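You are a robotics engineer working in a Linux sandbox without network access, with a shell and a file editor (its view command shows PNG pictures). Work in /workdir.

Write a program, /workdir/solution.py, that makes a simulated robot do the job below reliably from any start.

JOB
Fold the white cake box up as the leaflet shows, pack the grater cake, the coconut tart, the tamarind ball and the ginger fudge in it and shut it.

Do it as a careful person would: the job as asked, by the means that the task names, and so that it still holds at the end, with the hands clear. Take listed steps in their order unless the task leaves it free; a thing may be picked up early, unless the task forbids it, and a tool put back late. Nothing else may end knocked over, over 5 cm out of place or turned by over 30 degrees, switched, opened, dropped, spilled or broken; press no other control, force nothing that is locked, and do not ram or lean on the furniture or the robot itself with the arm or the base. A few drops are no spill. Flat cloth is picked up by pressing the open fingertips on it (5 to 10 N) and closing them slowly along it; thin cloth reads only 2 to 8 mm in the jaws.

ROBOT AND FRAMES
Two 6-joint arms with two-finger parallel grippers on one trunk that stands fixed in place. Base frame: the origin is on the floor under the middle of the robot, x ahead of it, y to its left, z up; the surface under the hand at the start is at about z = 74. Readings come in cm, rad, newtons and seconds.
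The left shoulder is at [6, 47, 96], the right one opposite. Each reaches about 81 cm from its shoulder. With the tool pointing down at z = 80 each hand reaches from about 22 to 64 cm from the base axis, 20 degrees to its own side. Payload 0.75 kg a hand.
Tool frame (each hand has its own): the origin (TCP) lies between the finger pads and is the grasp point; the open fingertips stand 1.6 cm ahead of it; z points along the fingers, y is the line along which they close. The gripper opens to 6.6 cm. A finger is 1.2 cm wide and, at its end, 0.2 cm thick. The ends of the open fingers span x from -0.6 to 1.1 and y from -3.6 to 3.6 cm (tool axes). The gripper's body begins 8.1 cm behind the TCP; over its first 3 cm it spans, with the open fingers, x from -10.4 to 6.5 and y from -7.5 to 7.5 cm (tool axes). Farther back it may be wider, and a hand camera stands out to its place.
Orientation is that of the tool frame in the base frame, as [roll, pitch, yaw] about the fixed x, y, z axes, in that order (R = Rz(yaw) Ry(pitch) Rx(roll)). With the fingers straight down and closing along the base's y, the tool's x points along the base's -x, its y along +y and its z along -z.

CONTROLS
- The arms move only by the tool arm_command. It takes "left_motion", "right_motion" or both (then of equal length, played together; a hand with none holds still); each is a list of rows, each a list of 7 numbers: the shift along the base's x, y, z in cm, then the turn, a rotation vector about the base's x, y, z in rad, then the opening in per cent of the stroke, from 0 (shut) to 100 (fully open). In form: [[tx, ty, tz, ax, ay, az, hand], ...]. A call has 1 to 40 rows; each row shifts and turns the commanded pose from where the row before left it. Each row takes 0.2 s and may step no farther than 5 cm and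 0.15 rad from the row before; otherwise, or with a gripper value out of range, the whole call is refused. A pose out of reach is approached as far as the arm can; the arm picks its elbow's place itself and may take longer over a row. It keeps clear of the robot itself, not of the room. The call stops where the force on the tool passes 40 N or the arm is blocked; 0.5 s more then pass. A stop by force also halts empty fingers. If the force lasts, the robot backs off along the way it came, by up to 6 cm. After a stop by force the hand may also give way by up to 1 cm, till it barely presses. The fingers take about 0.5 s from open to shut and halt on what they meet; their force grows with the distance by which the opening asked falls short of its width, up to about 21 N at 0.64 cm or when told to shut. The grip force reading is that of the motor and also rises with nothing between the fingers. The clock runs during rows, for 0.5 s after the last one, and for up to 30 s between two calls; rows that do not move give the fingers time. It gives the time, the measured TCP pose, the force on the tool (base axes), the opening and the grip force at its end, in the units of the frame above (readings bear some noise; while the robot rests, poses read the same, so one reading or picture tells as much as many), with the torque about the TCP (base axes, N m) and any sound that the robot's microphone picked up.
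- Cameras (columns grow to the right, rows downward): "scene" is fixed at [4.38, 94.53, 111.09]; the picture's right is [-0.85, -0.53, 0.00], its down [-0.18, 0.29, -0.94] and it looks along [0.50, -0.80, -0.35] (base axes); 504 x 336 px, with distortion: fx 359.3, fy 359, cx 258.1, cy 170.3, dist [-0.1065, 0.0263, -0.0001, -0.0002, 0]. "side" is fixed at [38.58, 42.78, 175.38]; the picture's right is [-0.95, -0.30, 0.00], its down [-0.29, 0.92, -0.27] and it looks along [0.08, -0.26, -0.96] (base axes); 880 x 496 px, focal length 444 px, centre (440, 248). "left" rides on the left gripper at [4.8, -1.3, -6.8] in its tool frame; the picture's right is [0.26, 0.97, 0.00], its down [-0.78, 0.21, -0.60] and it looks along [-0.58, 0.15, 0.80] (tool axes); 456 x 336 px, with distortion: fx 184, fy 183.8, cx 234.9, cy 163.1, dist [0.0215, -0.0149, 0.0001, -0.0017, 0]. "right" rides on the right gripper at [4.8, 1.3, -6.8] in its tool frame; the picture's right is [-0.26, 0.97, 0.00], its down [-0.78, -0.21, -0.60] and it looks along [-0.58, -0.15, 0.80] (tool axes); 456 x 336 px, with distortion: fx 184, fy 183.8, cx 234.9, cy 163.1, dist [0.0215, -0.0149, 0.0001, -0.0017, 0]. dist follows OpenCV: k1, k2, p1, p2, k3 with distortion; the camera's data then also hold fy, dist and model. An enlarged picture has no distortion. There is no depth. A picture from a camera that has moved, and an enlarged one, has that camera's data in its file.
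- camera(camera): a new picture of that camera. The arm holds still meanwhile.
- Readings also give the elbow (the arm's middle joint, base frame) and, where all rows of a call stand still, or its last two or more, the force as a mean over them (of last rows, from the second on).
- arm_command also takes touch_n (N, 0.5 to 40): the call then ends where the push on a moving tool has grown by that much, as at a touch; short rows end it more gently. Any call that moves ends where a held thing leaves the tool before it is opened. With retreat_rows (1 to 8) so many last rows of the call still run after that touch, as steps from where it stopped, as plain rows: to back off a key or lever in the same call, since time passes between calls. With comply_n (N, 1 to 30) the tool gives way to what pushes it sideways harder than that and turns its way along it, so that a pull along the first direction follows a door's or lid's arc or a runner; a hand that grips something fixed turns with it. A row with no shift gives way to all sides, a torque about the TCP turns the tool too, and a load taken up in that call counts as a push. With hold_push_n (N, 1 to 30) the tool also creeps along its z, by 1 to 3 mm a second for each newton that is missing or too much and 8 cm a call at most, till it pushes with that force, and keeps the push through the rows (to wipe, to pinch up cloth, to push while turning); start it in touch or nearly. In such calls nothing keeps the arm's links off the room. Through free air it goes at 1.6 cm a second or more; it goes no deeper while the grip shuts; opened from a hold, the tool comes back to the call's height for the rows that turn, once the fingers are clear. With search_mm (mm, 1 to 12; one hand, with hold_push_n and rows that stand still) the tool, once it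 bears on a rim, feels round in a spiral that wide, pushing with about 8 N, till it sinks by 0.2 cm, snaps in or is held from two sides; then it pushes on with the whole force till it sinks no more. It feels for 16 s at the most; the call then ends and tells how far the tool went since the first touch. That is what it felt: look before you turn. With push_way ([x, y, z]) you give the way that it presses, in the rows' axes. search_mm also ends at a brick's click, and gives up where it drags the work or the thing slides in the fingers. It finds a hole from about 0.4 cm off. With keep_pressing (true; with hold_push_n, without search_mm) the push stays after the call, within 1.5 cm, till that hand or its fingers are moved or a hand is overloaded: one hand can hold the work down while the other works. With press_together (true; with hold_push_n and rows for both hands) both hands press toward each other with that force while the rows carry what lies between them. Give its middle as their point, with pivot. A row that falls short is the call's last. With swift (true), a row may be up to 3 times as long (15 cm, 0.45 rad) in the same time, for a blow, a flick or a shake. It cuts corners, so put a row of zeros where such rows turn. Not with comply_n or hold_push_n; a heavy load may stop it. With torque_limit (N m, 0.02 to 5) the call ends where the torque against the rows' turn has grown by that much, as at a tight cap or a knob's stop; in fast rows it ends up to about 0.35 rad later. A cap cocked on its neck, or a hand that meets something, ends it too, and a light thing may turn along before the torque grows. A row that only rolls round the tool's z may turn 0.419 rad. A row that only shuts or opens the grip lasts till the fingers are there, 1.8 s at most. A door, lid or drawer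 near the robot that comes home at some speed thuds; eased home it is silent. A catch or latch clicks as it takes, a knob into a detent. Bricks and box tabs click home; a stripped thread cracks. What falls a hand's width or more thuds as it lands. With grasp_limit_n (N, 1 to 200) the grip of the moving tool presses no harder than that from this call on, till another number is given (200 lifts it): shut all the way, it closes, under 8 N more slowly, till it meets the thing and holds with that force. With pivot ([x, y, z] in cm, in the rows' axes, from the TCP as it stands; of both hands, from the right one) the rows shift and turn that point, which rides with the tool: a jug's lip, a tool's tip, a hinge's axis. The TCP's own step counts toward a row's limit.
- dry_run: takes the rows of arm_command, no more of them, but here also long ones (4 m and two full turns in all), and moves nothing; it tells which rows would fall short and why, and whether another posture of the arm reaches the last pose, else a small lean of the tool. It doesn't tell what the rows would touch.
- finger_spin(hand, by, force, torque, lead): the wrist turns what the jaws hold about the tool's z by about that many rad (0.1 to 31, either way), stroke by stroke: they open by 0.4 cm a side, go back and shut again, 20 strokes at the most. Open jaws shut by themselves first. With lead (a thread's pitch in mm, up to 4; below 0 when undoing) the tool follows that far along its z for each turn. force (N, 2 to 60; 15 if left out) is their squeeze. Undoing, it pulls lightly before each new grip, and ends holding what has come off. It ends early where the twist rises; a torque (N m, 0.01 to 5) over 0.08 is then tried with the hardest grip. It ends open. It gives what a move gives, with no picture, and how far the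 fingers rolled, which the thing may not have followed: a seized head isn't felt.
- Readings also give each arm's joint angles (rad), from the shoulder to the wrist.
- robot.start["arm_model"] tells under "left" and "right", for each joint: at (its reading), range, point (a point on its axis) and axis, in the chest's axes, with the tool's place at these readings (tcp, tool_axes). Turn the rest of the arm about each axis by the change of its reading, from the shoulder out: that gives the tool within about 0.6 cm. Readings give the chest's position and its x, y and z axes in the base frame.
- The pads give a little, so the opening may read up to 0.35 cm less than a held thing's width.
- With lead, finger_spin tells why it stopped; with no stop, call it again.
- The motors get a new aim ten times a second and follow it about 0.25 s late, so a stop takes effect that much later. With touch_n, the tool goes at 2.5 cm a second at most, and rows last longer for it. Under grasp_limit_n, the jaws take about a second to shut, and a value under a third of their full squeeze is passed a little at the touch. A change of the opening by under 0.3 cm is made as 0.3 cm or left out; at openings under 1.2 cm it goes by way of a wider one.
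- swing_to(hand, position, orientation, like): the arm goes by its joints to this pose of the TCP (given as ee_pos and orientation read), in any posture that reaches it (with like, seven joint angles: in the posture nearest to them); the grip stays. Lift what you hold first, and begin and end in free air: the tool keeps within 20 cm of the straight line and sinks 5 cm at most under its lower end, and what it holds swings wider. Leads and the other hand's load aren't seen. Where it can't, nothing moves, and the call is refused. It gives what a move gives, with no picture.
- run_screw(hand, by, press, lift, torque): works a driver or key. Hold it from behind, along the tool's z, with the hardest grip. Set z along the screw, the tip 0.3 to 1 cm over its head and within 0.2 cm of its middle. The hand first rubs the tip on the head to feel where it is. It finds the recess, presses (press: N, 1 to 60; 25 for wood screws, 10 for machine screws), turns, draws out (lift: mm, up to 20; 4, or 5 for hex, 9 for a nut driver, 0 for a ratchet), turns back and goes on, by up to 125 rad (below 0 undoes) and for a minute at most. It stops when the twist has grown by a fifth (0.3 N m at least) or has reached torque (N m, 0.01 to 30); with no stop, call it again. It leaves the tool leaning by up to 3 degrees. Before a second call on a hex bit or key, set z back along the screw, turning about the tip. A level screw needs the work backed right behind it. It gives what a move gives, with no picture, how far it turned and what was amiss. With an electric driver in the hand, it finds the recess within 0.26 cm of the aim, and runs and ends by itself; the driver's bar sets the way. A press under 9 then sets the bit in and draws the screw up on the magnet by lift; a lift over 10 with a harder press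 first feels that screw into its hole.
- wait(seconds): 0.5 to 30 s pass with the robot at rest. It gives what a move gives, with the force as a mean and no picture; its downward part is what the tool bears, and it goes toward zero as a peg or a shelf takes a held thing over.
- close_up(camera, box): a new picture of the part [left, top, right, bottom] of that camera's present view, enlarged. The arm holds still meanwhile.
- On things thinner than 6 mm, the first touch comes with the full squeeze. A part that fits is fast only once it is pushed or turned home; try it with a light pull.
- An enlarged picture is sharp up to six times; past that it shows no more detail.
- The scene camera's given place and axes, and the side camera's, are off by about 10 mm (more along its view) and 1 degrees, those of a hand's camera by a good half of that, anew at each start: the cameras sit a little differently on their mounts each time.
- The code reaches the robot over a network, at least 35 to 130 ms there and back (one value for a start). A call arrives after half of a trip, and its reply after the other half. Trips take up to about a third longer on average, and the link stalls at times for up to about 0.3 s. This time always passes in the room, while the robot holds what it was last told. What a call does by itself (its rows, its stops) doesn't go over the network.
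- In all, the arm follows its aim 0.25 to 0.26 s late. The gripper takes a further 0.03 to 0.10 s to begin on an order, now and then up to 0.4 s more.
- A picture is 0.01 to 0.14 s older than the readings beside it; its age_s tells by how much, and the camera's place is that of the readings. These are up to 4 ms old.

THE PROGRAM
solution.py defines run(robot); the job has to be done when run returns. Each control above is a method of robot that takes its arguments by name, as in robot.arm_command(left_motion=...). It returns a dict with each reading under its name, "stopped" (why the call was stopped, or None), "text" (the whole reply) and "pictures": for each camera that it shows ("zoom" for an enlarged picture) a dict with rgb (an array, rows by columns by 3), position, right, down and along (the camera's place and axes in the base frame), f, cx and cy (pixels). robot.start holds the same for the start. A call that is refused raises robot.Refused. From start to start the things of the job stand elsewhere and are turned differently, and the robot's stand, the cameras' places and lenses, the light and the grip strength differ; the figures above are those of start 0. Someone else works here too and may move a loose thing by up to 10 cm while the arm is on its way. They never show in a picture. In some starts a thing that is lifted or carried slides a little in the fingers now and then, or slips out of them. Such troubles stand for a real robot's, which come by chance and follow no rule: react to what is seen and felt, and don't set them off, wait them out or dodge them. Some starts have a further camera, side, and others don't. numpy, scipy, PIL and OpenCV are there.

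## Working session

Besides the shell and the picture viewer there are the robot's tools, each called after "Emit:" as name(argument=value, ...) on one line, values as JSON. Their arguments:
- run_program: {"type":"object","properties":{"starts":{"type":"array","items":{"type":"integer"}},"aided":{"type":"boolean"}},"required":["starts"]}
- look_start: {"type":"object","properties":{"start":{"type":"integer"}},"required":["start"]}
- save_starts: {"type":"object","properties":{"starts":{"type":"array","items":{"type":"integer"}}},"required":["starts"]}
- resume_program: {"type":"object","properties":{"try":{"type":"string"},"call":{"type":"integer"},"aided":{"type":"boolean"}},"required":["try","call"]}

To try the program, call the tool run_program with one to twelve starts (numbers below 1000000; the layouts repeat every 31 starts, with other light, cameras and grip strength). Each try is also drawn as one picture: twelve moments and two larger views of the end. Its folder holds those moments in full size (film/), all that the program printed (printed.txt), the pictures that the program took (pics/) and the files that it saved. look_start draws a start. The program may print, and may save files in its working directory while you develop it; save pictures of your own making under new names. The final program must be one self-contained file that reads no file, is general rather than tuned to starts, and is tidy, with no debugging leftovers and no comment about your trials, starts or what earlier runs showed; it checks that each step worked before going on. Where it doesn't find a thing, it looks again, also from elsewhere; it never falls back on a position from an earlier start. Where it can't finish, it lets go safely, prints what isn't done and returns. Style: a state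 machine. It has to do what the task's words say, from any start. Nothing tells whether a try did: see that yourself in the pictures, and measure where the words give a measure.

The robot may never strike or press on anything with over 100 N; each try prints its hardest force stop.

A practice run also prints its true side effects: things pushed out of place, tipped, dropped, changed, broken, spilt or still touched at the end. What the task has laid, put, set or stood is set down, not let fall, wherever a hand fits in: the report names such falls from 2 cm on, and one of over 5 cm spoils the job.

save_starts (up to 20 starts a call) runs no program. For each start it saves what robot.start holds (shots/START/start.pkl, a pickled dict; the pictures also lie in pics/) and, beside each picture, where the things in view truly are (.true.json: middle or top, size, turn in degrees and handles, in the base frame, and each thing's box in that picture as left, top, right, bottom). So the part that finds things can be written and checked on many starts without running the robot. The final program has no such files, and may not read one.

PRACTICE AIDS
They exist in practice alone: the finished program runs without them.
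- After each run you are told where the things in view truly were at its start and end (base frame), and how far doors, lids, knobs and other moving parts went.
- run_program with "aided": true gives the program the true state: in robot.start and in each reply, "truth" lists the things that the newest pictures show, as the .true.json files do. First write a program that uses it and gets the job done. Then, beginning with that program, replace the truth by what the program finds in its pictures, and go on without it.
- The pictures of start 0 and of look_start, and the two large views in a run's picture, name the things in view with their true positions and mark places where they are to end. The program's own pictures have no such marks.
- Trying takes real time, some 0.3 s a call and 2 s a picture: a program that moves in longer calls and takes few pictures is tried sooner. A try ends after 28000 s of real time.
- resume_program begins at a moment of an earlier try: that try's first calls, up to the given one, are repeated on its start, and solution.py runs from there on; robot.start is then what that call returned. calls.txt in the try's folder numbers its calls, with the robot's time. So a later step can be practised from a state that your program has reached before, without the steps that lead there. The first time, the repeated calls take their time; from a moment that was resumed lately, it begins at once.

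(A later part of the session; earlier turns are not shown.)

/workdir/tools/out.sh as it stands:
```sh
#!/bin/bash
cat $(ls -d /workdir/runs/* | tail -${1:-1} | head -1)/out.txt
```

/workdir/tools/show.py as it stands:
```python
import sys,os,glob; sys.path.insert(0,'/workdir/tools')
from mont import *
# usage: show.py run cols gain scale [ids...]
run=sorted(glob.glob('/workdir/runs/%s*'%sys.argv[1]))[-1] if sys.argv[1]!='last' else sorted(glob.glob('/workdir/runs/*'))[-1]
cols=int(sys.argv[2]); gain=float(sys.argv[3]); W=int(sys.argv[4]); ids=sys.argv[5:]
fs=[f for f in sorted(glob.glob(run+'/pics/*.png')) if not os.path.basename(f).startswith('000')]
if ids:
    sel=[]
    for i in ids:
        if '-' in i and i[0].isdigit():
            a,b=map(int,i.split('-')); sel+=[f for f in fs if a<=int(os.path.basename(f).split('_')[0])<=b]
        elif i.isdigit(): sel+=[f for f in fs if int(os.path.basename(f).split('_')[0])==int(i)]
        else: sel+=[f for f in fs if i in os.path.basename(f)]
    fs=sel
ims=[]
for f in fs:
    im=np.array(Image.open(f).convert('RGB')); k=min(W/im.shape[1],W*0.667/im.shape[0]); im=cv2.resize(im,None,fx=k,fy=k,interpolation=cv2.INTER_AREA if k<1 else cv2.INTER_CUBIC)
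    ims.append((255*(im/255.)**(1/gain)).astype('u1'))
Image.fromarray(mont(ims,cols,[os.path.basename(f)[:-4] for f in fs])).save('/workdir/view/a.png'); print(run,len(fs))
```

```bash
cd /workdir; cat exp/e76.py; cat exp/dbg.py; cat exp/model0.py; cat mk.sh
```

```text
def run(robot):
    r=DRig(robot); r.look(); h=r.left; g=r.right; h.opening=0; g.opening=6.6; print(h.q)
    e=Edge(r.o,r.B@yawed(270),-15); L=lambda la,d,lean,rows=5:e.tip(*(on_lid(90,la,d)-[0,.55]),lean,0,rows)
    G=lambda y,z,rows=4:stop_pose(r,y+.9,z+.3,48,w=3,rows=rows)
    h.move([L(62,7,40),L(69,9.5,40)]); r.say('lowered',pic=(-4,14)); print(h.q)
    g.move([G(-14,4.5),G(-14,11.5)]); r.say('back',g,pic=(-4,14))
    for p in ((-11,11),(-9.3,9.8),(-8.1,8.9),(-7,8.4)): g.move([G(*p)]); r.say('tuck %s'%(p,),g,pic=(-4,14))
    r.move({h:[L(83,9.5,40,8)],g:[G(-7.3,6.1,8)]}); r.say('in',g,pic=(-4,14))
    g.move([G(-12,8)]); r.say('out',g,pic=(-4,14))
    h.move([L(88,9.5,40)]); h.press(4,8); r.say('pressed',pic=(0,14)); print('MARK',r.n); h.shift(r.B@[0,8,10]); r.say('off',pic=(0,14)); r.right.shift(r.B@[0,-4,6]); r.call('wait',seconds=30); r.say('end',pic=(0,14))
    r.save()

import pickle
np.set_printoptions(precision=2,suppress=True,linewidth=200)
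_out=open('out.txt','w')
def print(*a):
    _out.write(' '.join(str(x) for x in a)+'\n'); _out.flush()
def proj(c,P):
    q=np.asarray(P,float)-c['position']; z=q@c['along']; x=q@c['right']/z; y=q@c['down']/z
    return np.stack([c['f']*x+c['cx'],c.get('fy',c['f'])*y+c['cy']],-1)
class DRig(Rig):
    def __init__(s,robot):
        st=robot.start if 'arm_model' in robot.start else MODEL
        s.T={}; s.n=0; s.cams={}; s.log=[]; Rig.__init__(s,robot,st); s.note(robot.start)
    def note(s,r):
        s.seen=[]
        for t in r.get('truth',[]):
            n=t['name'].replace('white cake box','box').replace('box ',''); s.T[n]=t; s.seen.append(n)
        for c,p in r.get('pictures',{}).items():
            if c!='zoom': s.cams[c]=p
        s.log.append({k:v for k,v in r.items() if k!='pictures'})
    def call(s,control,**a):
        r=Rig.call(s,control,**a); s.n+=1; s.note(r)
        if r.get('stopped'):
            print('  !',s.n,r['stopped'][:110]); s.hits=getattr(s,'hits',0)+('force on the tool' in r['stopped'])
            if s.hits>1: s.say('abort',pic=(5,20)); raise RuntimeError('force stops')
        for l in r['text'].split('\n'):
            if 'out of reach' in l:
                print('  !',s.n,l[:5],l[55:170]); s.bad=getattr(s,'bad',0)+1
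                if s.bad>4: raise RuntimeError('too many short rows')
            if 'sound' in l or 'click' in l: print('  !',s.n,l[:170])
        return r
    def snap(s,cam): return s.call('camera',camera=cam)['pictures'][cam]
    def zoom(s,cam,P,rad):
        if cam not in s.cams or cam in('left','right'): s.snap(cam)
        c=s.cams[cam]; u=proj(c,P); d=(np.array(P)-c['position'])@c['along']; k=rad*c['f']/d; H,W=c['rgb'].shape[:2]
        b=[u[0]-k*W/H,u[1]-k,u[0]+k*W/H,u[1]+k]
        b=[int(np.clip(b[0],0,W-9)),int(np.clip(b[1],0,H-9)),int(np.clip(b[2],8,W)),int(np.clip(b[3],8,H))]
        return s.call('close_up',camera=cam,box=b)['pictures']['zoom']
    def look(s):
        if 'box' not in s.T: s.snap('side')
        s.zoom('side',np.array(s.T['box']['centre'])+[0,6,0],30); b=s.T['box']; s.o=np.array([*b['centre'][:2],TABLE]); s.B=yawed(b['yaw'])
    def W(s,*x): return s.o+s.B@np.array(x,float)
    def say(s,t,h=None,pic=None):
        s.look(); T=s.T['box']; h=h or s.left
        short=lambda k:k.replace('left ','L').replace('right ','R').replace('front','f').replace('back','b').replace(' ',''); names=[short(k) for k in s.seen]
        A={short(k):round(s.T[k]['now']) for k in s.seen if abs(s.T[k].get('now',0))>2.5}
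        old=getattr(s,'A',{}); s.A=dict(old,**A); s.A.update({k:0 for k in old if k not in A and k in names}); A={k:v for k,v in sorted(s.A.items()) if abs(v-old.get(k,0))>1}
        s.A.update({k:old.get(k,0) for k in s.A if k not in A})
        print(s.n,t,h.name[0],'w%.1f'%h.width,'tip',(s.B.T@(h.p+TIP*h.R[:,2]-s.o)).round(1),'F',(s.B.T@h.force).round().astype(int),T['centre'],int(T['yaw']),int(T['tilt']),' '.join('%s=%d'%kv for kv in A.items()))
        if pic: s.zoom('scene',s.W(0,pic[0],4),pic[1])
    def save(s): pickle.dump(s.log,open('log.pkl','wb'))
MODEL={"arm_model": {"left": {"at": [0.90007, 0.27611, 0.0, 1.44339, 0.00209, 1.43501, 0.8985], "range": [[-3.05433, 3.05433], [-1.81514, 1.22173], [0.0, 0.0], [0.03491, 3.10669], [-3.05433, 3.05433], [-1.8326, 2.19911], [-3.05433, 3.05433]], "point": [[6.0, 47.0, -4.8], [6.0, 47.0, 0.0], [6.0, 47.0, 0.0], [14.64, 36.11, 27.24], [26.94, 20.61, 24.28], [33.09, 12.86, 22.8], [32.99, 12.96, 12.32]], "axis": [[0.0, 0.0, -1.0], [0.7834, 0.6216, 0.0], [0.0, 0.0, 0.0], [0.7834, 0.6216, 0.0], [-0.6147, 0.7747, 0.1481], [0.7832, 0.6218, -0.002], [0.0096, -0.0089, 0.9999]], "slides": [False, False, False, False, False, False, False], "tcp": [32.9, 13.04, 2.82], "tool_axes": [[-1.0, 0.0005, 0.0089], [0.0006, 1.0, 0.0089], [-0.0089, 0.0089, -0.9999]]}, "right": {"at": [0.92572, 0.39026, 0.0, 1.2617, 0.00017, 1.50098, 0.92363], "range": [[-3.05433, 3.05433], [-1.81514, 1.22173], [0.0, 0.0], [0.03491, 3.10669], [-3.05433, 3.05433], [-1.8326, 2.19911], [-3.05433, 3.05433]], "point": [[6.0, -47.0, -4.81], [6.0, -47.0, 0.0], [6.0, -47.0, 0.0], [16.17, -33.48, 25.48], [28.16, -17.55, 23.86], [34.15, -9.59, 23.05], [34.08, -9.68, 12.57]], "axis": [[0.0, 0.0, 1.0], [-0.799, 0.6013, 0.0], [0.0, 0.0, 0.0], [-0.799, 0.6013, 0.0], [0.5993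, 0.7964, -0.081], [-0.799, 0.6013, 0.0002], [-0.007, -0.009, -0.9999]], "slides": [False, False, False, False, False, False, False], "tcp": [34.02, -9.77, 3.07], "tool_axes": [[-1.0, -0.0013, 0.0062], [-0.0014, 1.0, -0.0089], [-0.0062, -0.0089, -0.9999]]}}, "chest position": [0.01, -0.01, 95.98]}
#!/bin/bash
cd /workdir && cat src/core.py src/box.py exp/model0.py exp/dbg.py exp/ops2.py "$@" > solution.py && python3 -m py_compile solution.py
```

```bash
cd /workdir; cat exp/ops2.py
```

```text
DOWN=[0,0,-1]
class Edge:
    """hand poses at a flap that lies toward -x of the axes A, with its hinge through H"""
    def __init__(s,H,A,sway=0,flip=False): s.H,s.A,s.sway,s.flip=H,A,sway,flip
    def axes(s,lean):
        t,g=np.radians([lean,s.sway]); n=s.A@[np.cos(t),0,np.sin(t)]; R=frame(s.A@[np.cos(g)*np.sin(t),np.sin(g),-np.cos(g)*np.cos(t)],n)
        return (R@FLIP if s.flip else R),n
    def tip(s,out,z,lean,w,rows=1):
        R,n=s.axes(lean); return (s.H+s.A@[-out,0,z]+n*w/2-TIP*R[:,2],R,w,rows)
    def pinch(s,angle,r,w=0,z=.15,rows=1):
        R,n=s.axes(90-angle); a=np.radians(angle); return (s.H+s.A@[-r*np.cos(a),0,z+r*np.sin(a)]-TIP*R[:,2],R,w,rows)
    def where(s,h):
        n=h.R[:,1]*np.sign(h.R[:,1]@s.A[:,0]); v=s.A.T@(h.p-n*h.width/2+TIP*h.R[:,2]-s.H); return (v*[-1,1,1]).round(1)
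def choose(h,H,A,way,sways=(0,-10,10,-20,20,-30,30)):
    E={(g,f):Edge(H,A,g,f) for g in sways for f in (False,True)}
    sc,k,q=h.kin.best({k:(way(e),abs(k[0])*.003) for k,e in E.items()})
    print('   plan',h.name,k,round(sc,2),q.round(1)); return E[k],q
def above(w,d): return (w[0]+d*UP,)+tuple(w[1:3])
def byaw(r): return np.degrees(np.arctan2(r.B[1,0],r.B[0,0]))
def tipz(h): return h.tip[2]-TABLE
def away(h,d=12): h.shift(d*UP)
def press_pose(r,h,P,tilt=0,az=None,rolls=(0,90,180,270)):
    d=P-h.kin.shoulder; az=np.degrees(np.arctan2(d[1],d[0])) if az is None else az; ways={}
    for t in (tilt,tilt+5,tilt+10,tilt+15,tilt+20):
        for roll in rolls:
            R=yawed(az)@spin([0,-np.radians(t),0])@yawed(roll)@np.diag([-1.,1,-1]); ways[t,roll]=([(P-TIP*R[:,2],R,0)],t*.002+np.linalg.norm(rotvec(R@h.R.T))*.02)
    sc,k,q=h.kin.best(ways); print('   press',k,round(sc,2)); return ways[k][0][0],q
def hold(r,h,P,F=12,tilt=0,height=10,**k):
    w,q=press_pose(r,h,P,tilt,**k); h.fly(*above(w,4),q,height); h.reach(*above(w,1.2),within=.3)
    h.press(F,keep_pressing=True); r.say('hold',h)
def drag(r,X,Y,d):
    h=r.left; w,q=press_pose(r,h,r.W(X,Y,.3)); h.fly(*above(w,3),q,8); h.reach(*above(w,1),within=.4)
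    h.press(5,6); goal=h.p[:2]+d
    for j in range(3):
        d=goal-h.p[:2]
        if np.linalg.norm(d)>.4: h.shift(np.r_[d,0],rows=int(np.linalg.norm(d)/1.2)+2,hold_push_n=5,push_way=DOWN)
    h.shift(6*UP); r.say('drag')
def place(r,c,yaw,pts=((0,-16.5),(0,31.8)),tol=(.8,3)):
    A=yawed(yaw)
    for k in range(6):
        r.look(); err=[(np.r_[c,74]+A@[*p,0]-r.W(*p,0))[:2] for p in pts]
        w=[np.linalg.norm(err[0])/tol[0],abs(err[1]@A[:2,0])/tol[1]]; i=int(np.argmax(w))
        if w[i]<1: break
        drag(r,*pts[i],err[i])
def park(r):
    h=r.right; R=np.diag([-1.,1,-1]); p=np.array([32,-15,95.]); h.fly(p,R,STROKE,h.kin.postures(p,R,np.array([0,0,0,0,1,0.]))[0],12)
def lift_lid(r,X=0,top=58,over=1.5,lean=20,N=4):
    h=r.left; r.look(); L=20.24
    e,q=choose(h,r.W(X,13.59,0),r.B@yawed(270),lambda e:[e.tip(L+1,0,lean,STROKE),e.tip(L*.57,L*.82,lean,STROKE)],sways=(0,))
    h.fly(*e.tip(L+1,4,lean,STROKE)[:3],q,10); h.reach(*e.tip(L+.8,.8,lean,STROKE)[:3]); h.press(1,4)
    h.shift(e.A@[.8+over,0,0],rows=12,hold_push_n=1,push_way=DOWN); print('   edge',e.where(h),h.force)
    a=0
    for t in (4,9,16,25,35,47,top):
        d=e.A@[np.cos(np.radians(a))-np.cos(np.radians(t)),0,np.sin(np.radians(t))-np.sin(np.radians(a))]*L
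        u=e.A@[np.cos(np.radians(a+t)/2),0,-np.sin(np.radians(a+t)/2)]
        h.shift(d,rows=5,hold_push_n=N,push_way=[float(x) for x in u]); a=t
    r.say('%d %s'%(t,e.where(h))); h.shift(e.A@[-6,0,-4],rows=5); h.shift(e.A@[-4,0,0],rows=2); r.say('off')
def grab_front(r,he,lean=40,X=0):
    h=r.right; r.look(); z=max(.9,he-2.6); out=4.97-(he-z)*np.tan(np.radians(lean))+.3
    way=lambda e:[e.tip(out+3,z,lean,STROKE),e.tip(out,z,lean,STROKE),e.tip(out-.4,z+1,lean,0,8),e.tip(out,z+7,lean,0)]
    e,q=choose(h,r.W(X,-13.9,0),r.B@yawed(90),way); w=way(e)
    h.fly(*above(w[0],2),q,10); h.reach(*w[0][:3],within=.3); h.reach(*w[1][:3],within=.3); r.say('under %s'%e.where(h),h)
    h.move([w[2]]); r.say('shut %s'%e.where(h),h)
def raise_to(r,z):
    h=r.right; d=z-tipz(h); h.shift(d*UP,rows=int(abs(d))+2); r.say('ramp',h)
def catch(r,d,H,Yf,L,he,lean=25,D=3,top=140,drop=False,dwell=10,sways=(0,-10,10,-20,20,-30,30),z0=.15,push=3,wait=0,flat=()):
    h=r.left; r.look(); A=r.B@yawed(d); t=np.radians(lean); gap=.6; P=r.o+A@[-H,Yf,0]
    u,z=L-D*np.sin(t)+gap*np.cos(t),max(.6,he-D*np.cos(t)-gap*np.sin(t)); rr=L-D; a0=90-lean
    def way(g,g1,f):
        e=Edge(P,A,g,f); w=[e.tip(u+5*np.sin(t)+.7,z+5*np.cos(t),lean,STROKE),e.tip(u+.7,z,lean,STROKE),e.tip(u,z,lean,STROKE),e.pinch(a0,rr,z=z0+.2,rows=12)]
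        return w+[Edge(P,A,np.interp(a,(a0,105),(g,g1)),f).pinch(a,rr,z=z0+.2) for a in np.linspace(a0,top,13)[1:]]
    sc,k,q=h.kin.best({(g,g1,f):(way(g,g1,f),abs(g)*.002+abs(g-g1)*.003) for g in sways for g1 in {g,0} for f in (0,1)}); print('   plan',k,round(sc,2),q.round(1)); w=way(*k); e=Edge(P,A)
    h.fly(*w[0][:3],q,12); h.move([w[1],w[2]]); h.reach(*w[2][:3],within=.2); r.say('ready %s'%e.where(h))
    w=w[3:]; ways={h:w[:1]}
    if drop: g=r.right; ways[g]=[(g.p-(tipz(g)-2)*UP,None,None,12)]
    r.move(ways); r.say('shut %s'%e.where(h))
    h.move(w[1:]+[(None,None,None,dwell)],hold_push_n=push,push_way=DOWN); r.say('rolled %s'%e.where(h))
    for _ in range(wait): r.call('wait',seconds=30)
    if flat:
        e=Edge(P,A,k[1],k[2]); o,z,_=e.where(h)[[0,2,1]]
        h.move([e.tip(o,z,90-top+d,3*np.sin(np.radians(d))+.8*min(1,d/15),2) for d in (12,24,36,top-90)]+[e.tip(o,z,0,4.5,2)]); r.say('fork %s'%e.where(h),pic=(0,14))
        for F in flat: h.press(F,10); r.say('flat %d %s'%(F,e.where(h)),pic=(0,14))
        h.move([e.tip(o-.3,2.2,0,4.5,4),e.tip(0,3,0,4.5,4),e.tip(2,3,0,4.5,3),e.tip(2,8,0,4.5,3)]); r.say('free'); return
    h.move(w[-2:5:-1]); h.grip(3.5,3); h.shift(-6*h.R[:,2],rows=3); r.say('free')
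def ear(r,side,end,a0=0,rr=3,top=144,cycles=0,low=70,wait=0):
    h=r.left; r.look(); H=r.W(side*8.15,end*8.33,.15); d0=r.B@[0,end,0]
    def way(lean,g0,g1,f):
        t=np.radians(lean); u=r.B@[side*np.sin(t),0,np.cos(t)]
        def pose(a,s,w,rows=1):
            g=np.radians(np.interp(a,(20,90),(g0,g1))); d=spin(u*np.radians(a)*side*end)@d0; R=frame(-u*np.cos(g)+d*np.sin(g),np.cross(u,d)); R=R@FLIP if f else R
            return (H+u*s+d*rr-TIP*R[:,2],R,w,rows)
        arc=lambda a,b:[pose(x,2.2,0) for x in np.linspace(a,b,int(abs(a-b)/12)+2)[1:]]
        return [pose(a0-4,8,4.5),pose(a0-4,2.2,4.5),pose(a0,2.2,0,6)]+arc(a0,top)+(arc(top,low)+arc(low,top))*cycles,arc(top,100)
    sc,k,q=h.kin.best({(l,*g,f):(way(l,*g,f)[0][:16],abs(g[0])*.002+abs(g[1]-g[0])*.002+0) for l in (3,) for g in ((0,0),(15,15),(-15,-15),(15,-15),(-15,15),(15,0),(-15,0)) for f in (0,1)}); print('   plan ear',k,round(sc,2),q.round(1)); w,back=way(*k)
    h.fly(*w[0][:3],q,12); h.reach(*w[1][:3],within=.25)
    w=w[2:]; h.move(w+[(None,None,None,10)]); r.say('rolled')
    if wait: r.call('wait',seconds=wait)
    h.move(back); h.grip(3.5,3); h.shift(6*UP,rows=3); r.say('free')
def let_go(h,back=4,up=10):
    h.grip(4,3); h.shift(-back*h.R[:,2],rows=3); h.shift(up*UP)
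def carry(r,c,yaw,side=-1,Y=4,lean=2):
    h=r.left; r.look(); t=np.radians(lean)
    def pose(o,B,s,w,f,rows=1):
        u=B@[side*np.sin(t),0,np.cos(t)]; R=frame(-u,B@[np.cos(t),0,-side*np.sin(t)]); R=R@FLIP if f else R
        return (o+B@[side*8.15,Y,.15]+u*s-TIP*R[:,2],R,w,rows)
    way=lambda f:[pose(r.o,r.B,8,4.5,f),pose(r.o,r.B,2,4.5,f),pose(r.o,r.B,2,0,f,6),pose(np.r_[c,TABLE],yawed(yaw),2,0,f,10)]
    sc,k,q=h.kin.best({f:(way(f),0) for f in (0,1)}); print('   carry',k,round(sc,2)); w=way(k)
    h.fly(*w[0][:3],q,12); h.reach(*w[1][:3],within=.3); h.move(w[2:]); h.reach(*w[3][:3],within=.3)
    h.grip(3,3); h.shift(-7*h.R[:,2]); r.say('carried')
def chain(phi,D,s,d1=15):
    """(Y,z) of a point s along the inner wall's outer face"""
    p=np.array([-8.65,.15])
    for a,l in ((phi,4.91),(phi+d1,.68),(phi+D,s)):
        a=np.radians(a); p=p+l*np.array([-np.cos(a),np.sin(a)])
    return p+.15*np.array([-np.sin(a),-np.cos(a)])
def upper(e,Yz,lean,w,rows=1):
    R,n=e.axes(lean); return (e.H+e.A@[Yz[0],0,Yz[1]]-n*w/2-TIP*R[:,2],R,w,rows)
def where_up(e,h):
    n=h.R[:,1]*np.sign(h.R[:,1]@e.A[:,0]); return (e.A.T@(h.p+n*h.width/2+TIP*h.R[:,2]-e.H)).round(1)
def lower(e,Yz,lean,w,rows=1):
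    R,n=e.axes(lean); return (e.H+e.A@[Yz[0],0,Yz[1]]+n*w/2-TIP*R[:,2],R,w,rows)
def polar(a,r): return np.array([-8.65-r*np.cos(np.radians(a)),.15+r*np.sin(np.radians(a))])
def both(e,h):
    n=h.R[:,1]*np.sign(h.R[:,1]@e.A[:,0]); return 'A%s B%s'%tuple((e.A.T@(h.p+k*n*h.width/2+TIP*h.R[:,2]-e.H))[::2].round(1) for k in (-1,1))
def middle(e,Yz,lean,w,rows=1):
    R,n=e.axes(lean); return (e.H+e.A@[Yz[0],0,Yz[1]]-TIP*R[:,2],R,w,rows)
def flatten(r,d,H,Yf,L,a0=74,end=156,over=1.3,F=0,wait=0,sways=(0,-10,10,-20,20),z0=.15):
    h=r.left; r.look(); A=r.B@yawed(d); P=r.o+A@[-H,Yf,0]
    def way(g,f):
        e=Edge(P,A,g,f)
        def at(a,w=3.2,rows=1,out=0,up=0):
            lean=np.interp(a,(75,100,120,150),(-10,-22,-22,-4)); t=np.radians(min(a,90-lean)); a=np.radians(a); 
            if a>t: u,z=(L-over)*np.cos(a)+.15*np.sin(a),(L-over)*np.sin(a)-.15*np.cos(a)
            else: u,z=L*np.cos(a)+.15-over*np.sin(np.radians(lean)),L*np.sin(a)-over*np.cos(np.radians(lean))
            return e.tip(u+out,z+z0+up-.15,lean,w,rows)
        return [at(a0,4,out=1.2,up=4),at(a0,4,out=1.2)]+[at(a) for a in np.linspace(a0,end,14)]+[at(end,rows=8)]+[at(a,up=.3) for a in (150,130,110,90)]+[at(80,4,out=1,up=.5),at(80,4,out=1,up=4)]
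    sc,k,q=h.kin.best({(g,f):(way(g,f),abs(g)*.002) for g in sways for f in (0,1)}); print('   plan',k,round(sc,2),q.round(1)); w=way(*k); e=Edge(P,A)
    h.fly(*w[0][:3],q,12); h.reach(*w[1][:3],within=.25)
    h.move(w[2:16])
    if F: h.press(F,8,keep_pressing=True)
    if wait: r.call('wait',seconds=wait)
    r.say('flat %s'%e.where(h))
    h.move(w[17:]); r.say('free')
def link(phi,theta,s,h1=None):
    """(Y,z) on the mid-plane of the inner wall, s from H2"""
    h1=min(theta-phi,90) if h1 is None else h1; p=np.array([-8.65,.15])
    for a,l in ((phi,4.91),(phi+h1,.68),(theta,s)):
        a=np.radians(a); p=p+l*np.array([-np.cos(a),np.sin(a)])
    return p
def lift_front(r):
    h=r.right; f=np.array([np.sin(np.radians(42)),-np.cos(np.radians(42))]); W=6.5
    def way(e):
        off=np.array([.55 if e.flip else .9,.3]); L=lambda p,lean=42,rows=2:lower(e,np.array(p)+off,lean,W,rows)
        w=[L((-20.5,3)),L((-20.5,.5))]
        w+=[L(polar(a+5,10.15)+.9*f) for a in (4,10,20,30,42)]
        w+=[L(polar(a+3,rr),l) for a,rr,l in ((55,9,42),(70,8.4,42),(85,7.8,42),(95,7.5,42))]
        return w
    e,q=choose(h,r.W(0,0,0),r.B@yawed(90),way); w=way(e)
    h.fly(*w[0][:3],q,10); h.reach(*w[1][:3],within=.3); h.press(1,5)
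    h.shift(e.A@[2.4,0,0],rows=10,hold_push_n=1,push_way=DOWN)
    h.move(w[2:]+[(None,None,None,8)]); r.say('lifted %s'%both(e,h),h)
    h.shift(e.A@[-9,0,-1],rows=6); h.shift(e.A@[-4,0,5]); r.say('off',h)
def tbox(r):
    r.look(); return Box(r.o,r.B,{k:r.T[k]['now'] for k in PANELS if k in r.T and 'now' in r.T[k]})
def catch2(r,name,along,L,lean=25,D=2.6,top=140,sways=(0,-10,10,-20,20,-30,30),lift=0,cycles=0):
    h=r.left; b=tbox(r); P,A=b.crease(name,along); t=np.radians(lean); gap=.6; a=np.radians(b.folds[name])
    he=L*np.sin(a)+.15; u,z=L*np.cos(a)-D*np.sin(t)+gap*np.cos(t),he-D*np.cos(t)-gap*np.sin(t); rr=L-D; a0=90-lean
    dz=max(0,TABLE+.7-(P+A@[-u,0,z])[2]); z+=dz; u+=dz*np.tan(t)
    def way(g,g1,f):
        e=Edge(P,A,g,f); w=[e.tip(u+5*np.sin(t)+.7,z+5*np.cos(t),lean,STROKE),e.tip(u+.7,z,lean,STROKE),e.tip(u,z,lean,STROKE),e.pinch(a0,rr,rows=12)]
        return w+[Edge(P,A,np.interp(a,(a0,105),(g,g1)),f).pinch(a,rr) for a in np.linspace(a0,top,13)[1:]]
    sc,k,q=h.kin.best({(g,g1,f):(way(g,g1,f),abs(g)*.002+abs(g-g1)*.003) for g in sways for g1 in {g,0} for f in (0,1)}); print('   plan',k,round(sc,2),q.round(1)); w=way(*k); e=Edge(P,A)
    h.fly(*w[0][:3],q,14); h.move([w[1],w[2]]); h.reach(*w[2][:3],within=.2); r.say('ready %s'%e.where(h))
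    w=w[3:]; h.move(w[:1]); r.say('shut %s'%e.where(h))
    h.move(w[1:]+[(None,None,None,5)]); r.say('rolled %s'%e.where(h))
    h.move(w[-2:2:-1])
    if lift:
        H=b.at(0,13.59,.15,'back wall'); ax=b.axes[:,0]; p,R=w[3][:2]
        arc=[(H+spin(ax*np.radians(x))@(p-H),spin(ax*np.radians(x))@R,0,2) for x in np.linspace(0,lift,6)[1:]]
        h.move(arc); r.say('lifted'); h.move(arc[3:0:-1])
    h.grip(3.5,3); h.shift(-6*h.R[:,2],rows=3); r.say('free')
def fold(r,name,along,L,lean=25,s=1.9,top=138,sways=(0,-10,10,-20,20,-30,30),F=12,flat=True):
    h=r.left; b=tbox(r); P,A=b.crease(name,along); P0,A0=b.folded(lid=0,back_wall=0).crease(name,along); a=np.radians(b.folds[name])
    lean=min(lean,max(10,90-b.folds[name]-15)); t=np.radians(lean); gap=np.interp(b.folds[name],(20,60),(.6,1.5)); D=L-s+.3
    he=L*np.sin(a)+.15; u,z=L*np.cos(a)-D*np.sin(t)+gap*np.cos(t),he-D*np.cos(t)-gap*np.sin(t); a0=90-lean
    def way(g,g1,f):
        e=Edge(P,A,g,f); w=[e.tip(u+5*np.sin(t)+.7,z+5*np.cos(t),lean,STROKE),e.tip(u+.7,z,lean,STROKE),e.tip(u,z,lean,STROKE),e.pinch(a0,s,rows=12)]
        w+=[Edge(P0,A0,np.interp(a,(a0,105),(g,g1)),f).pinch(a,s,z=.35,rows=2 if a<91 else 1) for a in np.linspace(88,top,7)]
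        e=Edge(P0,A0,g1,f); o,zz=s*np.cos(np.radians(top))+.1,.45+s*np.sin(np.radians(top))
        w+=[e.tip(o,zz,90-top+d,(L-s)*np.sin(np.radians(d))+.8*min(1,d/15),2) for d in np.linspace(0,top-90,5)[1:]]+[e.tip(o,zz,0,4.5,3)]
        return w+[e.tip(-s,.6,0,4.5,4),e.tip(o-.3,2.2,0,4.5,4),e.tip(0,3,0,4.5,4),e.tip(1,3,0,4.5,3),e.tip(1,8,0,4.5,3)]
    sc,k,q=h.kin.best({(g,g1,f):(way(g,g1,f),abs(g)*.002+abs(g-g1)*.003+abs(g1)*.002) for g in sways for g1 in {g,0} for f in (0,1)}); print('   plan',k,round(sc,2),q.round(1)); w=way(*k); e=Edge(P,A); e0=Edge(P0,A0)
    h.fly(*w[0][:3],q,14); h.move([w[1],w[2]]); h.reach(*w[2][:3],within=.2); r.say('ready %s'%e.where(h))
    h.move(w[3:4]); r.say('shut %s'%e.where(h))
    h.move(w[4:5]); h.move(w[5:11],hold_push_n=3,push_way=DOWN); r.say('rolled %s'%e0.where(h))
    h.move(w[11:16]); r.say('fork %s'%e0.where(h))
    h.move(w[16:17]); r.say('down %s'%e0.where(h)); h.press(F,8); r.say('flat %s'%e0.where(h))
    h.move(w[17:]); r.say('free')
def crease(r,name,along,L,end=168,F=8,sways=(0,-10,10,-20,20)):
    h=r.left; b=tbox(r); P,A=b.folded(lid=0,back_wall=0).crease(name,along); a0=b.folds[name]
    def outer(a,over):
        a,c=np.radians([a,max(a,np.interp(a,(75,120),(110,128)))]); return np.array([L*np.cos(a)-over*np.cos(c)+.15*np.sin(c),.15+L*np.sin(a)-over*np.sin(c)-.15*np.cos(c)])
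    p0=outer(a0,1.8)+[.45,0]; k=min(np.sqrt(6.5**2-(p0[1]-.3)**2)-p0[0],L+.6); print('   k',k)
    def way(g,f):
        e=Edge(P,A,g,f)
        def at(p,rows=2,k=k): d=p-[-k,.3]; return e.tip(*p,-np.degrees(np.arctan2(d[1],d[0])),np.linalg.norm(d),rows)
        w=[above(at(p0),5),above(at(p0),.5)]
        w+=[at(outer(a,np.interp(a,(80,110),(1.8,1.5)))) for a in np.linspace(a0,150,9)]
        w+=[at(outer(end,1.5),4,k=L+1)]
        return w+[e.tip(*outer(a,1.5)+[0,.3],0,4,2) for a in (155,130,105)]+[e.tip(1.2,3,0,4,2),e.tip(1.2,8,0,4,2)]
    sc,kk,q=h.kin.best({(g,f):(way(g,f),abs(g)*.004) for g in sways for f in (0,1)}); print('   plan',kk,round(sc,2),q.round(1)); w=way(*kk); e=Edge(P,A)
    h.fly(*w[0][:3],q,12); h.reach(*w[1][:3],within=.25); h.press(F,6); r.say('anchor %s'%e.where(h))
    h.move(w[2:7],hold_push_n=F,push_way=DOWN); r.say('half %s'%e.where(h))
    h.move(w[7:11],hold_push_n=F,push_way=DOWN); r.say('over %s'%e.where(h))
    h.move(w[11:12]+[(None,None,None,5)],hold_push_n=F+2,push_way=DOWN); r.say('flat %s'%e.where(h))
    h.move(w[12:]); r.say('free')
def raise_lid(r,top=58,L=3.97,s=1.7):
    h=r.left; b=tbox(r); a=b.folds['lid flap']; l0=b.folds['lid']
    def way(f):
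        E=lambda l:Edge(*b.folded(lid=l).crease('lid flap'),0,f)
        return [E(l0).pinch(a,s+6,4.5),E(l0).pinch(a,s,4.5),E(l0).pinch(a,s,0,rows=8)]+[E(l).pinch(a+(l-l0)*.1,s,rows=2) for l in np.linspace(l0,top,7)[1:]]
    sc,k,q=h.kin.best({f:(way(f),0) for f in (0,1)}); print('   plan',k,round(sc,2),q.round(1)); w=way(k)
    h.fly(*w[0][:3],q,14); h.reach(*w[1][:3],within=.3); h.move(w[2:]); r.say('lifted'); h.move(w[-2:4:-1]); h.grip(4,3); h.shift(-6*h.R[:,2],rows=3); r.say('free')
def lid_tip(be,la,lean,over=2.5):
    be,T,c=np.radians([be,be+la,max(be+la,90-lean)]); d=lambda a:np.array([np.cos(a),np.sin(a)])
    return np.array([8.65,.15])+4.94*d(be)+16.27*d(T)-over*d(c)+.15*d(c-np.pi/2)
def swing(r,path):
    h=r.left; b=tbox(r); be,la=b.folds['back wall'],b.folds['lid']
    def way(g,f):
        e=Edge(r.o,r.B@yawed(270),g,f); ln=lambda T:np.clip(95-T,-10,35)
        at=lambda be,la,d=(0,0):e.tip(*(lid_tip(be,la,ln(be+la))+d),ln(be+la),STROKE,2)
        P=np.array([(be,la)]+path); P=np.concatenate([np.linspace(a,b,4)[1:] for a,b in zip(P,P[1:])])
        return [at(be,la,(4,5)),at(be,la,(1,0))]+[at(*p) for p in P]
    sc,k,q=h.kin.best({(g,f):(way(g,f),abs(g)*.004) for g in (0,-15,15) for f in (0,1)}); print('   plan',k,round(sc,2),q.round(1)); w=way(*k)
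    h.fly(*w[0][:3],q,16); h.reach(*w[1][:3],within=.4)
    for i in range(len(path)): h.move(w[2+3*i:5+3*i]); r.say('swung %s'%(path[i],),pic=(8,20))
    h.move(w[-2:-9:-1]); h.shift(r.B@[0,3,5]); r.say('free',pic=(8,20))
def lid_tip(be,la,over,lean):
    be,T,c=np.radians([be,be+la,max(be+la,105-lean)]); d=lambda a:np.array([np.cos(a),np.sin(a)])
    return np.array([8.65,.15])+4.94*d(be)+16.27*d(T)-over*d(c)+.25*d(c-np.pi/2)
def poke(r,path,pics=True):
    h=r.left; b=tbox(r); be,la=b.folds['back wall'],b.folds['lid']
    def way(g,f):
        e=Edge(r.o,r.B@yawed(270),g,f); first=(be,la,*path[0][2:])
        def at(p,d=(0,0),rows=2): y,z=lid_tip(*p)+d; return e.tip(y,max(z,.5),p[3],0,rows)
        P=np.array([first]+path[1:]); P=np.concatenate([np.linspace(a,b,4)[1:] for a,b in zip(P,P[1:])])
        return [at(first,(4,5)),at(first,(2,0)),at(first,rows=5)]+[at(p) for p in P]+[at(path[-1],(4,0),4),at(path[-1],(14,4),8),at(path[-1],(20,12),4)]
    sc,k,q=h.kin.best({(g,f):(way(g,f),abs(g)*.004) for g in (0,-15,15) for f in (0,1)}); print('   plan',k,round(sc,2),q.round(1)); w=way(*k)
    h.fly(*w[0][:3],q,16); h.reach(*w[1][:3],within=.3); h.move(w[2:3]); r.say('under')
    for i in range(len(path)-1):
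        h.move(w[3+3*i:6+3*i]); r.say('poke %s'%(path[i+1],),pic=(8,20) if pics else None); c=r.B.T@(np.array(r.T['lid']['centre'])-r.o); print('      T',round(np.degrees(np.arctan2(c[2],c[1]-8.65))),'lid',r.T['lid']['now'])
    h.move(w[-3:]); r.say('free',pic=(8,20))
def poke2(r,path,pics=True):
    h=r.left; b=tbox(r)
    def way(g,f):
        e=Edge(r.o,r.B@yawed(270),g,f); return [e.tip(y,z,l,0,n) for y,z,l,n in path]
    sc,k,q=h.kin.best({(g,f):(way(g,f),abs(g)*.004) for g in (0,-15,15) for f in (0,1)}); print('   plan',k,round(sc,2),q.round(1)); w=way(*k)
    h.fly(*w[0][:3],q,16); h.reach(*w[1][:3],within=.3)
    for p,x in zip(path[2:],w[2:]):
        h.move([x]); r.say('poke %s'%(p,),pic=(8,20) if pics else None); c=r.B.T@(np.array(r.T['lid']['centre'])-r.o); la=r.T['lid']['now']
        print('      beta',round(np.degrees(np.arctan2(c[2]-.15,c[1]-8.65)-np.arctan2(8.13*np.sin(np.radians(la)),4.94+8.13*np.cos(np.radians(la))))))
def squeeze_ear(r,side,end,a0,top=165,rr=3.,z=2.3):
    h=r.left; r.look(); H=r.W(side*8.15,end*8.33,z); M=r.B@np.diag([side,end,1.])
    def pose(a,lean,f,clear=0,up=0,rows=2):
        a=np.radians(a); d,m=np.array([-np.sin(a),np.cos(a),0]),np.array([np.cos(a),np.sin(a),0]); A,B=np.array([0,-rr,0.]),rr*d
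        for _ in range(3):
            u=unit(A-B+[.3,0,0]); A=np.array([.15+clear+.8*abs(u[1]),-rr,0]); B=rr*d+m*(.15+clear+.8*abs(u@d))
        u=M@unit(A-B); R=frame(-UP*np.cos(lean)+np.cross(UP,u)*np.sin(lean),u); R=R@FLIP if f else R
        return (H+M@(A+B)/2+up*UP-TIP*R[:,2],R,min(STROKE,np.linalg.norm(A-B)),rows)
    way=lambda l,f:[pose(a0,l,f,.6,5),pose(a0,l,f,.6)]+[pose(a,l,f) for a in np.linspace(a0,top,int((top-a0)/12)+2)]+[pose(top,l,f,rows=5)]+[pose(a,l,f) for a in (140,115)]+[pose(88,l,f,.5),pose(88,l,f,.5,6)]
    sc,k,q=h.kin.best({(l,f):(way(np.radians(l),f),abs(l)*.005) for l in (0,-12,12) for f in (0,1)}); print('   plan ear',k,round(sc,2),q.round(1)); w=way(np.radians(k[0]),k[1])
    h.fly(*w[0][:3],q,12); h.reach(*w[1][:3],within=.25)
    h.move(w[2:-4]); r.say('squeezed to %.1f'%w[-5][2]); h.move(w[-4:]); r.say('free')
def pack(r,name,X,Y,width,axes):
    h=r.right; r.look(); t=r.T[name]; c=np.array([*t['centre'][:2],74.4]); goal=r.W(X,Y,.3); print(name,t)
    def way(az,lean,az2,f):
        def pose(P,az,up,w,rows=1):
            R=yawed(az)@spin([0,-np.radians(lean),0])@np.diag([-1.,1,-1]); R=R@FLIP if f else R
            return (P+(.9+up)*UP-R[:,2]*.9*0-TIP*R[:,2]+np.r_[R[:2,2],0]*.5,R,w,rows)
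        return [pose(c,az,6,STROKE),pose(c,az,0,STROKE),pose(c,az,8,None,4),pose(goal,az2,8,None,6),pose(goal,az2,.1,None,6)]
    d=goal-h.kin.shoulder; a2=np.degrees(np.arctan2(d[1],d[0])); az2=byaw(r)+90
    ways={(round(a),l,f):(way(a,l,az2,f),abs((a-az2+180)%360-180)*.001+l*.002) for a in ([t['yaw']+x for x in axes] if axes else [az2]) for l in (10,15,20,25) for f in (0,1)}
    sc,k,q=h.kin.best(ways); print('   pack',k,round(sc,2)); w=ways[k][0]
    h.fly(*w[0][:3],q,12); h.reach(*w[1][:3],within=.3); h.grip(0,1,grasp_limit_n=2.5); print('   grip',h.width,r.now['right_grasp_force'])
    h.move(w[2:4]); h.move(w[4:]); r.say('down',h); h.grip(h.width+.8,3); h.shift(7*UP,rows=4); r.say("set",h); print('   ',r.B.T@(r.T[name]['centre']-r.o))
def backstop(r,lean=40):
    h=r.right; r.look()
    def way(f):
        R=r.B@yawed(90)@spin([0,-np.radians(lean),0])@np.diag([-1.,1,-1]); R=R@FLIP if f else R
        return [(r.W(0,y,z)-TIP*R[:,2],R,STROKE) for y,z in ((-12,8),(-11,3.8),(-8.5,3.8))]
    sc,k,q=h.kin.best({f:(way(f),0) for f in (0,1)}); print('   stop',k,round(sc,2)); w=way(k)
    h.fly(*w[0][:3],q,12); h.move(w[1:],grasp_limit_n=200); r.say('backstop',h)
def on_lid(be,la,d):
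    be,T=np.radians([be,be+la]); u=lambda a:np.array([np.cos(a),np.sin(a)])
    return np.array([8.65,.15])+4.94*u(be)+d*u(T)+.25*u(T-np.pi/2)
def shut(r,path):
    h=r.left; r.look()
    def way(g,f):
        e=Edge(r.o,r.B@yawed(270),g,f); p=on_lid(*path[0][:3]); w=[e.tip(*(p+d),path[0][3],0) for d in ((12,8),(8,0))]
        return w+[e.tip(*on_lid(*p[:3]),p[3],0,5) for p in path]
    sc,k,q=h.kin.best({(g,f):(way(g,f),abs(g)*.004) for g in (0,-15,15) for f in (0,1)}); print('   plan',k,round(sc,2),q.round(1)); w=way(*k)
    h.fly(*w[0][:3],q,24); h.move(w[1:3])
    for p,x in zip(path[1:],w[3:]): h.move([x]); r.say('shut %s'%(p,),pic=(0,17))
def crease2(r,name,along,L,F=8,G=12,wait=0,slow=2,sways=(0,-10,10,-20,20)):
    h=r.left; b=tbox(r); P,A=b.folded(lid=0,back_wall=0).crease(name,along); a0=b.folds[name]
    def outer(a,over):
        a,c=np.radians([a,max(a,np.interp(a,(75,120),(110,128)))]); return np.array([L*np.cos(a)-over*np.cos(c)+.15*np.sin(c),.15+L*np.sin(a)-over*np.sin(c)-.15*np.cos(c)])
    p0=outer(a0,1.8)+[.45,0]; k=min(np.sqrt(6.5**2-(p0[1]-.3)**2)-p0[0],L+.6)
    def way(g,f):
        e=Edge(P,A,g,f)
        def at(p,rows=2,k=k): d=p-[-k,.3]; return e.tip(*p,-np.degrees(np.arctan2(d[1],d[0])),np.linalg.norm(d),rows)
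        w=[above(at(p0),5),above(at(p0),.5)]
        w+=[at(outer(a,np.interp(a,(80,110),(1.8,1.5)))) for a in np.linspace(a0,150,9)]
        w+=[at(outer(163,1.3),3,k=L+1),e.tip(*outer(172,1.2),3,3,4)]
        return w+[e.tip(*outer(a,1.2)+[0,.2],0,4,slow) for a in (160,140,120,100,85)]+[e.tip(1.2,3,0,4,2),e.tip(1.2,8,0,4,2)]
    sc,kk,q=h.kin.best({(g,f):(way(g,f),abs(g)*.004) for g in sways for f in (0,1)}); w=way(*kk); e=Edge(P,A)
    h.fly(*w[0][:3],q,12); h.reach(*w[1][:3],within=.25); h.press(F,6)
    h.move(w[2:11],hold_push_n=F,push_way=DOWN)
    h.move(w[11:13]+[(None,None,None,5)],hold_push_n=G,push_way=DOWN,keep_pressing=True); r.say('flat %s'%e.where(h))
    if wait: r.call('wait',seconds=wait)
    h.move(w[13:]); r.say('free'); print('    ',name,r.T[name]['now'])
def raise_back(r,top=80,L=3.97,s=1.7,la=6,most=165):
    h=r.left; b=tbox(r); a=b.folds['lid flap']; l0=b.folds['lid']
    def way(f):
        E=lambda be,l:Edge(*b.folded(lid=l,back_wall=be).crease('lid flap'),0,f)
        return [E(0,l0).pinch(a,s+6,4.5),E(0,l0).pinch(a,s,4.5),E(0,l0).pinch(a,s,0,rows=8)]+[E(be,la).pinch(min(a,most-be-la),s,rows=2) for be in np.linspace(0,top,9)[1:]]
    sc,k,q=h.kin.best({f:(way(f),0) for f in (0,1)}); print('   plan',k,round(sc,2),q.round(1)); w=way(k)
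    h.fly(*w[0][:3],q,14); h.reach(*w[1][:3],within=.3); h.move(w[2:7]); r.say('half',pic=(10,20)); h.move(w[7:]); r.say('lifted',pic=(10,20)); h.move(w[-2:5:-1]); h.grip(4,3); h.shift(-6*h.R[:,2],rows=3); r.say('free',pic=(10,20))
def beta(r):
    c=r.B.T@(np.array(r.T['lid']['centre'])-r.o); la=r.T['lid']['now']
    return round(np.degrees(np.arctan2(c[2]-.15,c[1]-8.65)-np.arctan2(8.13*np.sin(np.radians(la)),4.94+8.13*np.cos(np.radians(la)))))
def back_wall(r,lean=54):
    h=r.left; r.look()
    path=[(35,7,1),(32,2.3,1),(27,2.3,4),(24,4.2,3),(20.5,7,3),(16,9.5,4),(11,10.5,5),(16,9.5,3),(25,8,4),(26,1.2,4),(17,.4,6),(13,.4,8),(11.3,2.6,6),(8.8,3.4,6),(14,3,6),(26,6,6)]
    def way(g,f):
        e=Edge(r.o,r.B@yawed(270),g,f); return [e.tip(y,z,lean,0,n) for y,z,n in path]
    sc,k,q=h.kin.best({(g,f):(way(g,f),abs(g)*.004) for g in (0,-15,15) for f in (0,1)}); print('   plan',k,round(sc,2),q.round(1)); w=way(*k)
    S=lambda t:(r.say(t,pic=(10,18)),print('      beta',beta(r)))
    h.fly(*w[0][:3],q,16); h.reach(*w[1][:3],within=.3); h.move(w[2:7]); S('lid up'); h.move(w[7:10]); S('behind')
    h.press(1,5); d=w[10][0]-h.p; d[2]=0; h.shift(d,rows=9,hold_push_n=1,push_way=DOWN); S('slid')
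    d=w[11][0]-h.p; d[2]=0; h.shift(d,rows=8,hold_push_n=1,push_way=DOWN); S('under')
    h.move(w[12:13]); S('half'); h.move(w[13:14]); S('up'); h.move(w[14:]); S('free')
def pull_back(r,top=85,s=1.3,la=8,end=25):
    h=r.left; b=tbox(r); a=b.folds['lid flap']; l0=b.folds['lid']; a0=max(a,55)
    def way(f):
        E=lambda be,l:Edge(*b.folded(lid=l,back_wall=be).crease('lid flap'),0,f)
        return [E(0,l0).pinch(a,s+6,4.5),E(0,l0).pinch(a,s,4.5),E(0,l0).pinch(a0,s,0,rows=8)]+[E(be,la).pinch(np.interp(be,(0,30,top),(a0,a0-10,end)),s,rows=2) for be in np.linspace(0,top,9)[1:]]
    sc,k,q=h.kin.best({f:(way(f),0) for f in (0,1)}); print('   plan',k,round(sc,2),q.round(1)); w=way(k)
    h.fly(*w[0][:3],q,14); h.reach(*w[1][:3],within=.3); h.move(w[2:7]); r.say('half',pic=(10,20)); print(beta(r)); h.move(w[7:]); r.say('lifted',pic=(10,20)); print(beta(r)); h.move(w[-2:6:-1]); h.grip(4,3); h.shift(-6*h.R[:,2],rows=3); r.say('free',pic=(10,20)); print(beta(r))
def stop_pose(r,y,z,lean,f=0,w=STROKE,rows=1,X=0):
    R=r.B@yawed(90)@spin([0,-np.radians(lean),0])@np.diag([-1.,1,-1]); R=R@FLIP if f else R
    return (r.W(X,y,z)-TIP*R[:,2],R,w,rows)
```

```bash
cd /workdir; tools/out.sh; cat tools/pics.py; python3 tools/pics.py 4 1.0 400; ls runs | tail -5; ls start0/pics
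```

```text
[0.5  0.46 1.94 1.03 0.76 2.71]
4 lowered l w0.0 tip [ 0.3 -0.5  8.8] F [-9  7  5] [37.9, 11.1, 74.1] -8 0 Llidwing=98 Lside=89 Rlidwing=98 Rside=90 bwall=90 fwall=89 innerwall=95 lid=66 lidflap=38 walltop=84
[0.54 0.61 1.62 0.87 1.08 2.94]
8 back r w3.0 tip [ -0.  -13.1  11. ] F [-1  1 -7] [37.9, 11.1, 74.1] -8 0 
11 tuck (-11, 11) r w3.0 tip [  0.1 -10.1  11.6] F [ -5 -10   3] [37.9, 11.1, 74.1] -8 0 
14 tuck (-9.3, 9.8) r w3.0 tip [ 0.1 -8.5 10. ] F [-4 -7  4] [37.9, 11.1, 74.1] -8 0 lidflap=64
17 tuck (-8.1, 8.9) r w3.0 tip [-0.  -7.7  9.1] F [ -6 -10   4] [37.9, 11.5, 74.1] -7 0 bwall=85 lid=73 lidflap=75
20 tuck (-7, 8.4) r w3.0 tip [-0.  -7.4  8.6] F [-4 -9  4] [38.0, 12.8, 74.1] -7 0 lid=75 lidflap=86
23 in r w3.0 tip [ 0.  -7.7  6.5] F [ -4 -10   6] [37.9, 14.1, 74.1] -5 0 bwall=87 lid=88 lidflap=46
26 out r w3.0 tip [ -0.3 -11.    7.8] F [ 6  9 -6] [37.9, 14.1, 74.1] -5 0 lidflap=42
30 pressed l w0.0 tip [ 0.2 -4.1  5.3] F [-9  5  8] [37.9, 14.1, 74.1] -5 0 bwall=90 lidflap=17
MARK 31
33 off l w0.0 tip [ 0.4  4.  14.9] F [12 -4 -4] [37.9, 14.1, 74.1] -5 0 bwall=66 lid=57 lidflap=30
37 end l w0.0 tip [ 0.2  4.2 15.3] F [ 3 -1 -2] [37.9, 14.1, 74.1] -5 0 Lfear=90 bwall=64
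import sys,glob,json,os,subprocess
# shows the scene close-ups and hand pictures of the last run
run=sorted(glob.glob('/workdir/runs/*'))[-1]; ids=[]
for f in sorted(glob.glob(run+'/pics/*.png')):
    b=os.path.basename(f); n=b.split('_')[0]
    if n=='000' or 'side' in b or 'scene' in b: continue
    if 'zoom' in b:
        j=json.load(open(f[:-4]+'.json'))
        if j['position'][2]>150: continue
    ids.append(str(int(n)))
a=sys.argv[1:]+['4','1.4','320'][len(sys.argv)-1:]
if len(a)>3: ids=ids[int(a[3]):(int(a[4]) if len(a)>4 else None)]
subprocess.run(['python3','/workdir/tools/show.py','last',*a[:3],*ids])
/workdir/runs/106_start0 12
102_start0
103_start0
104_start0
105_start0
106_start0
000_left.json
000_left.png
000_right.json
000_right.png
000_scene.json
000_scene.png
000_side.json
000_side.png
```

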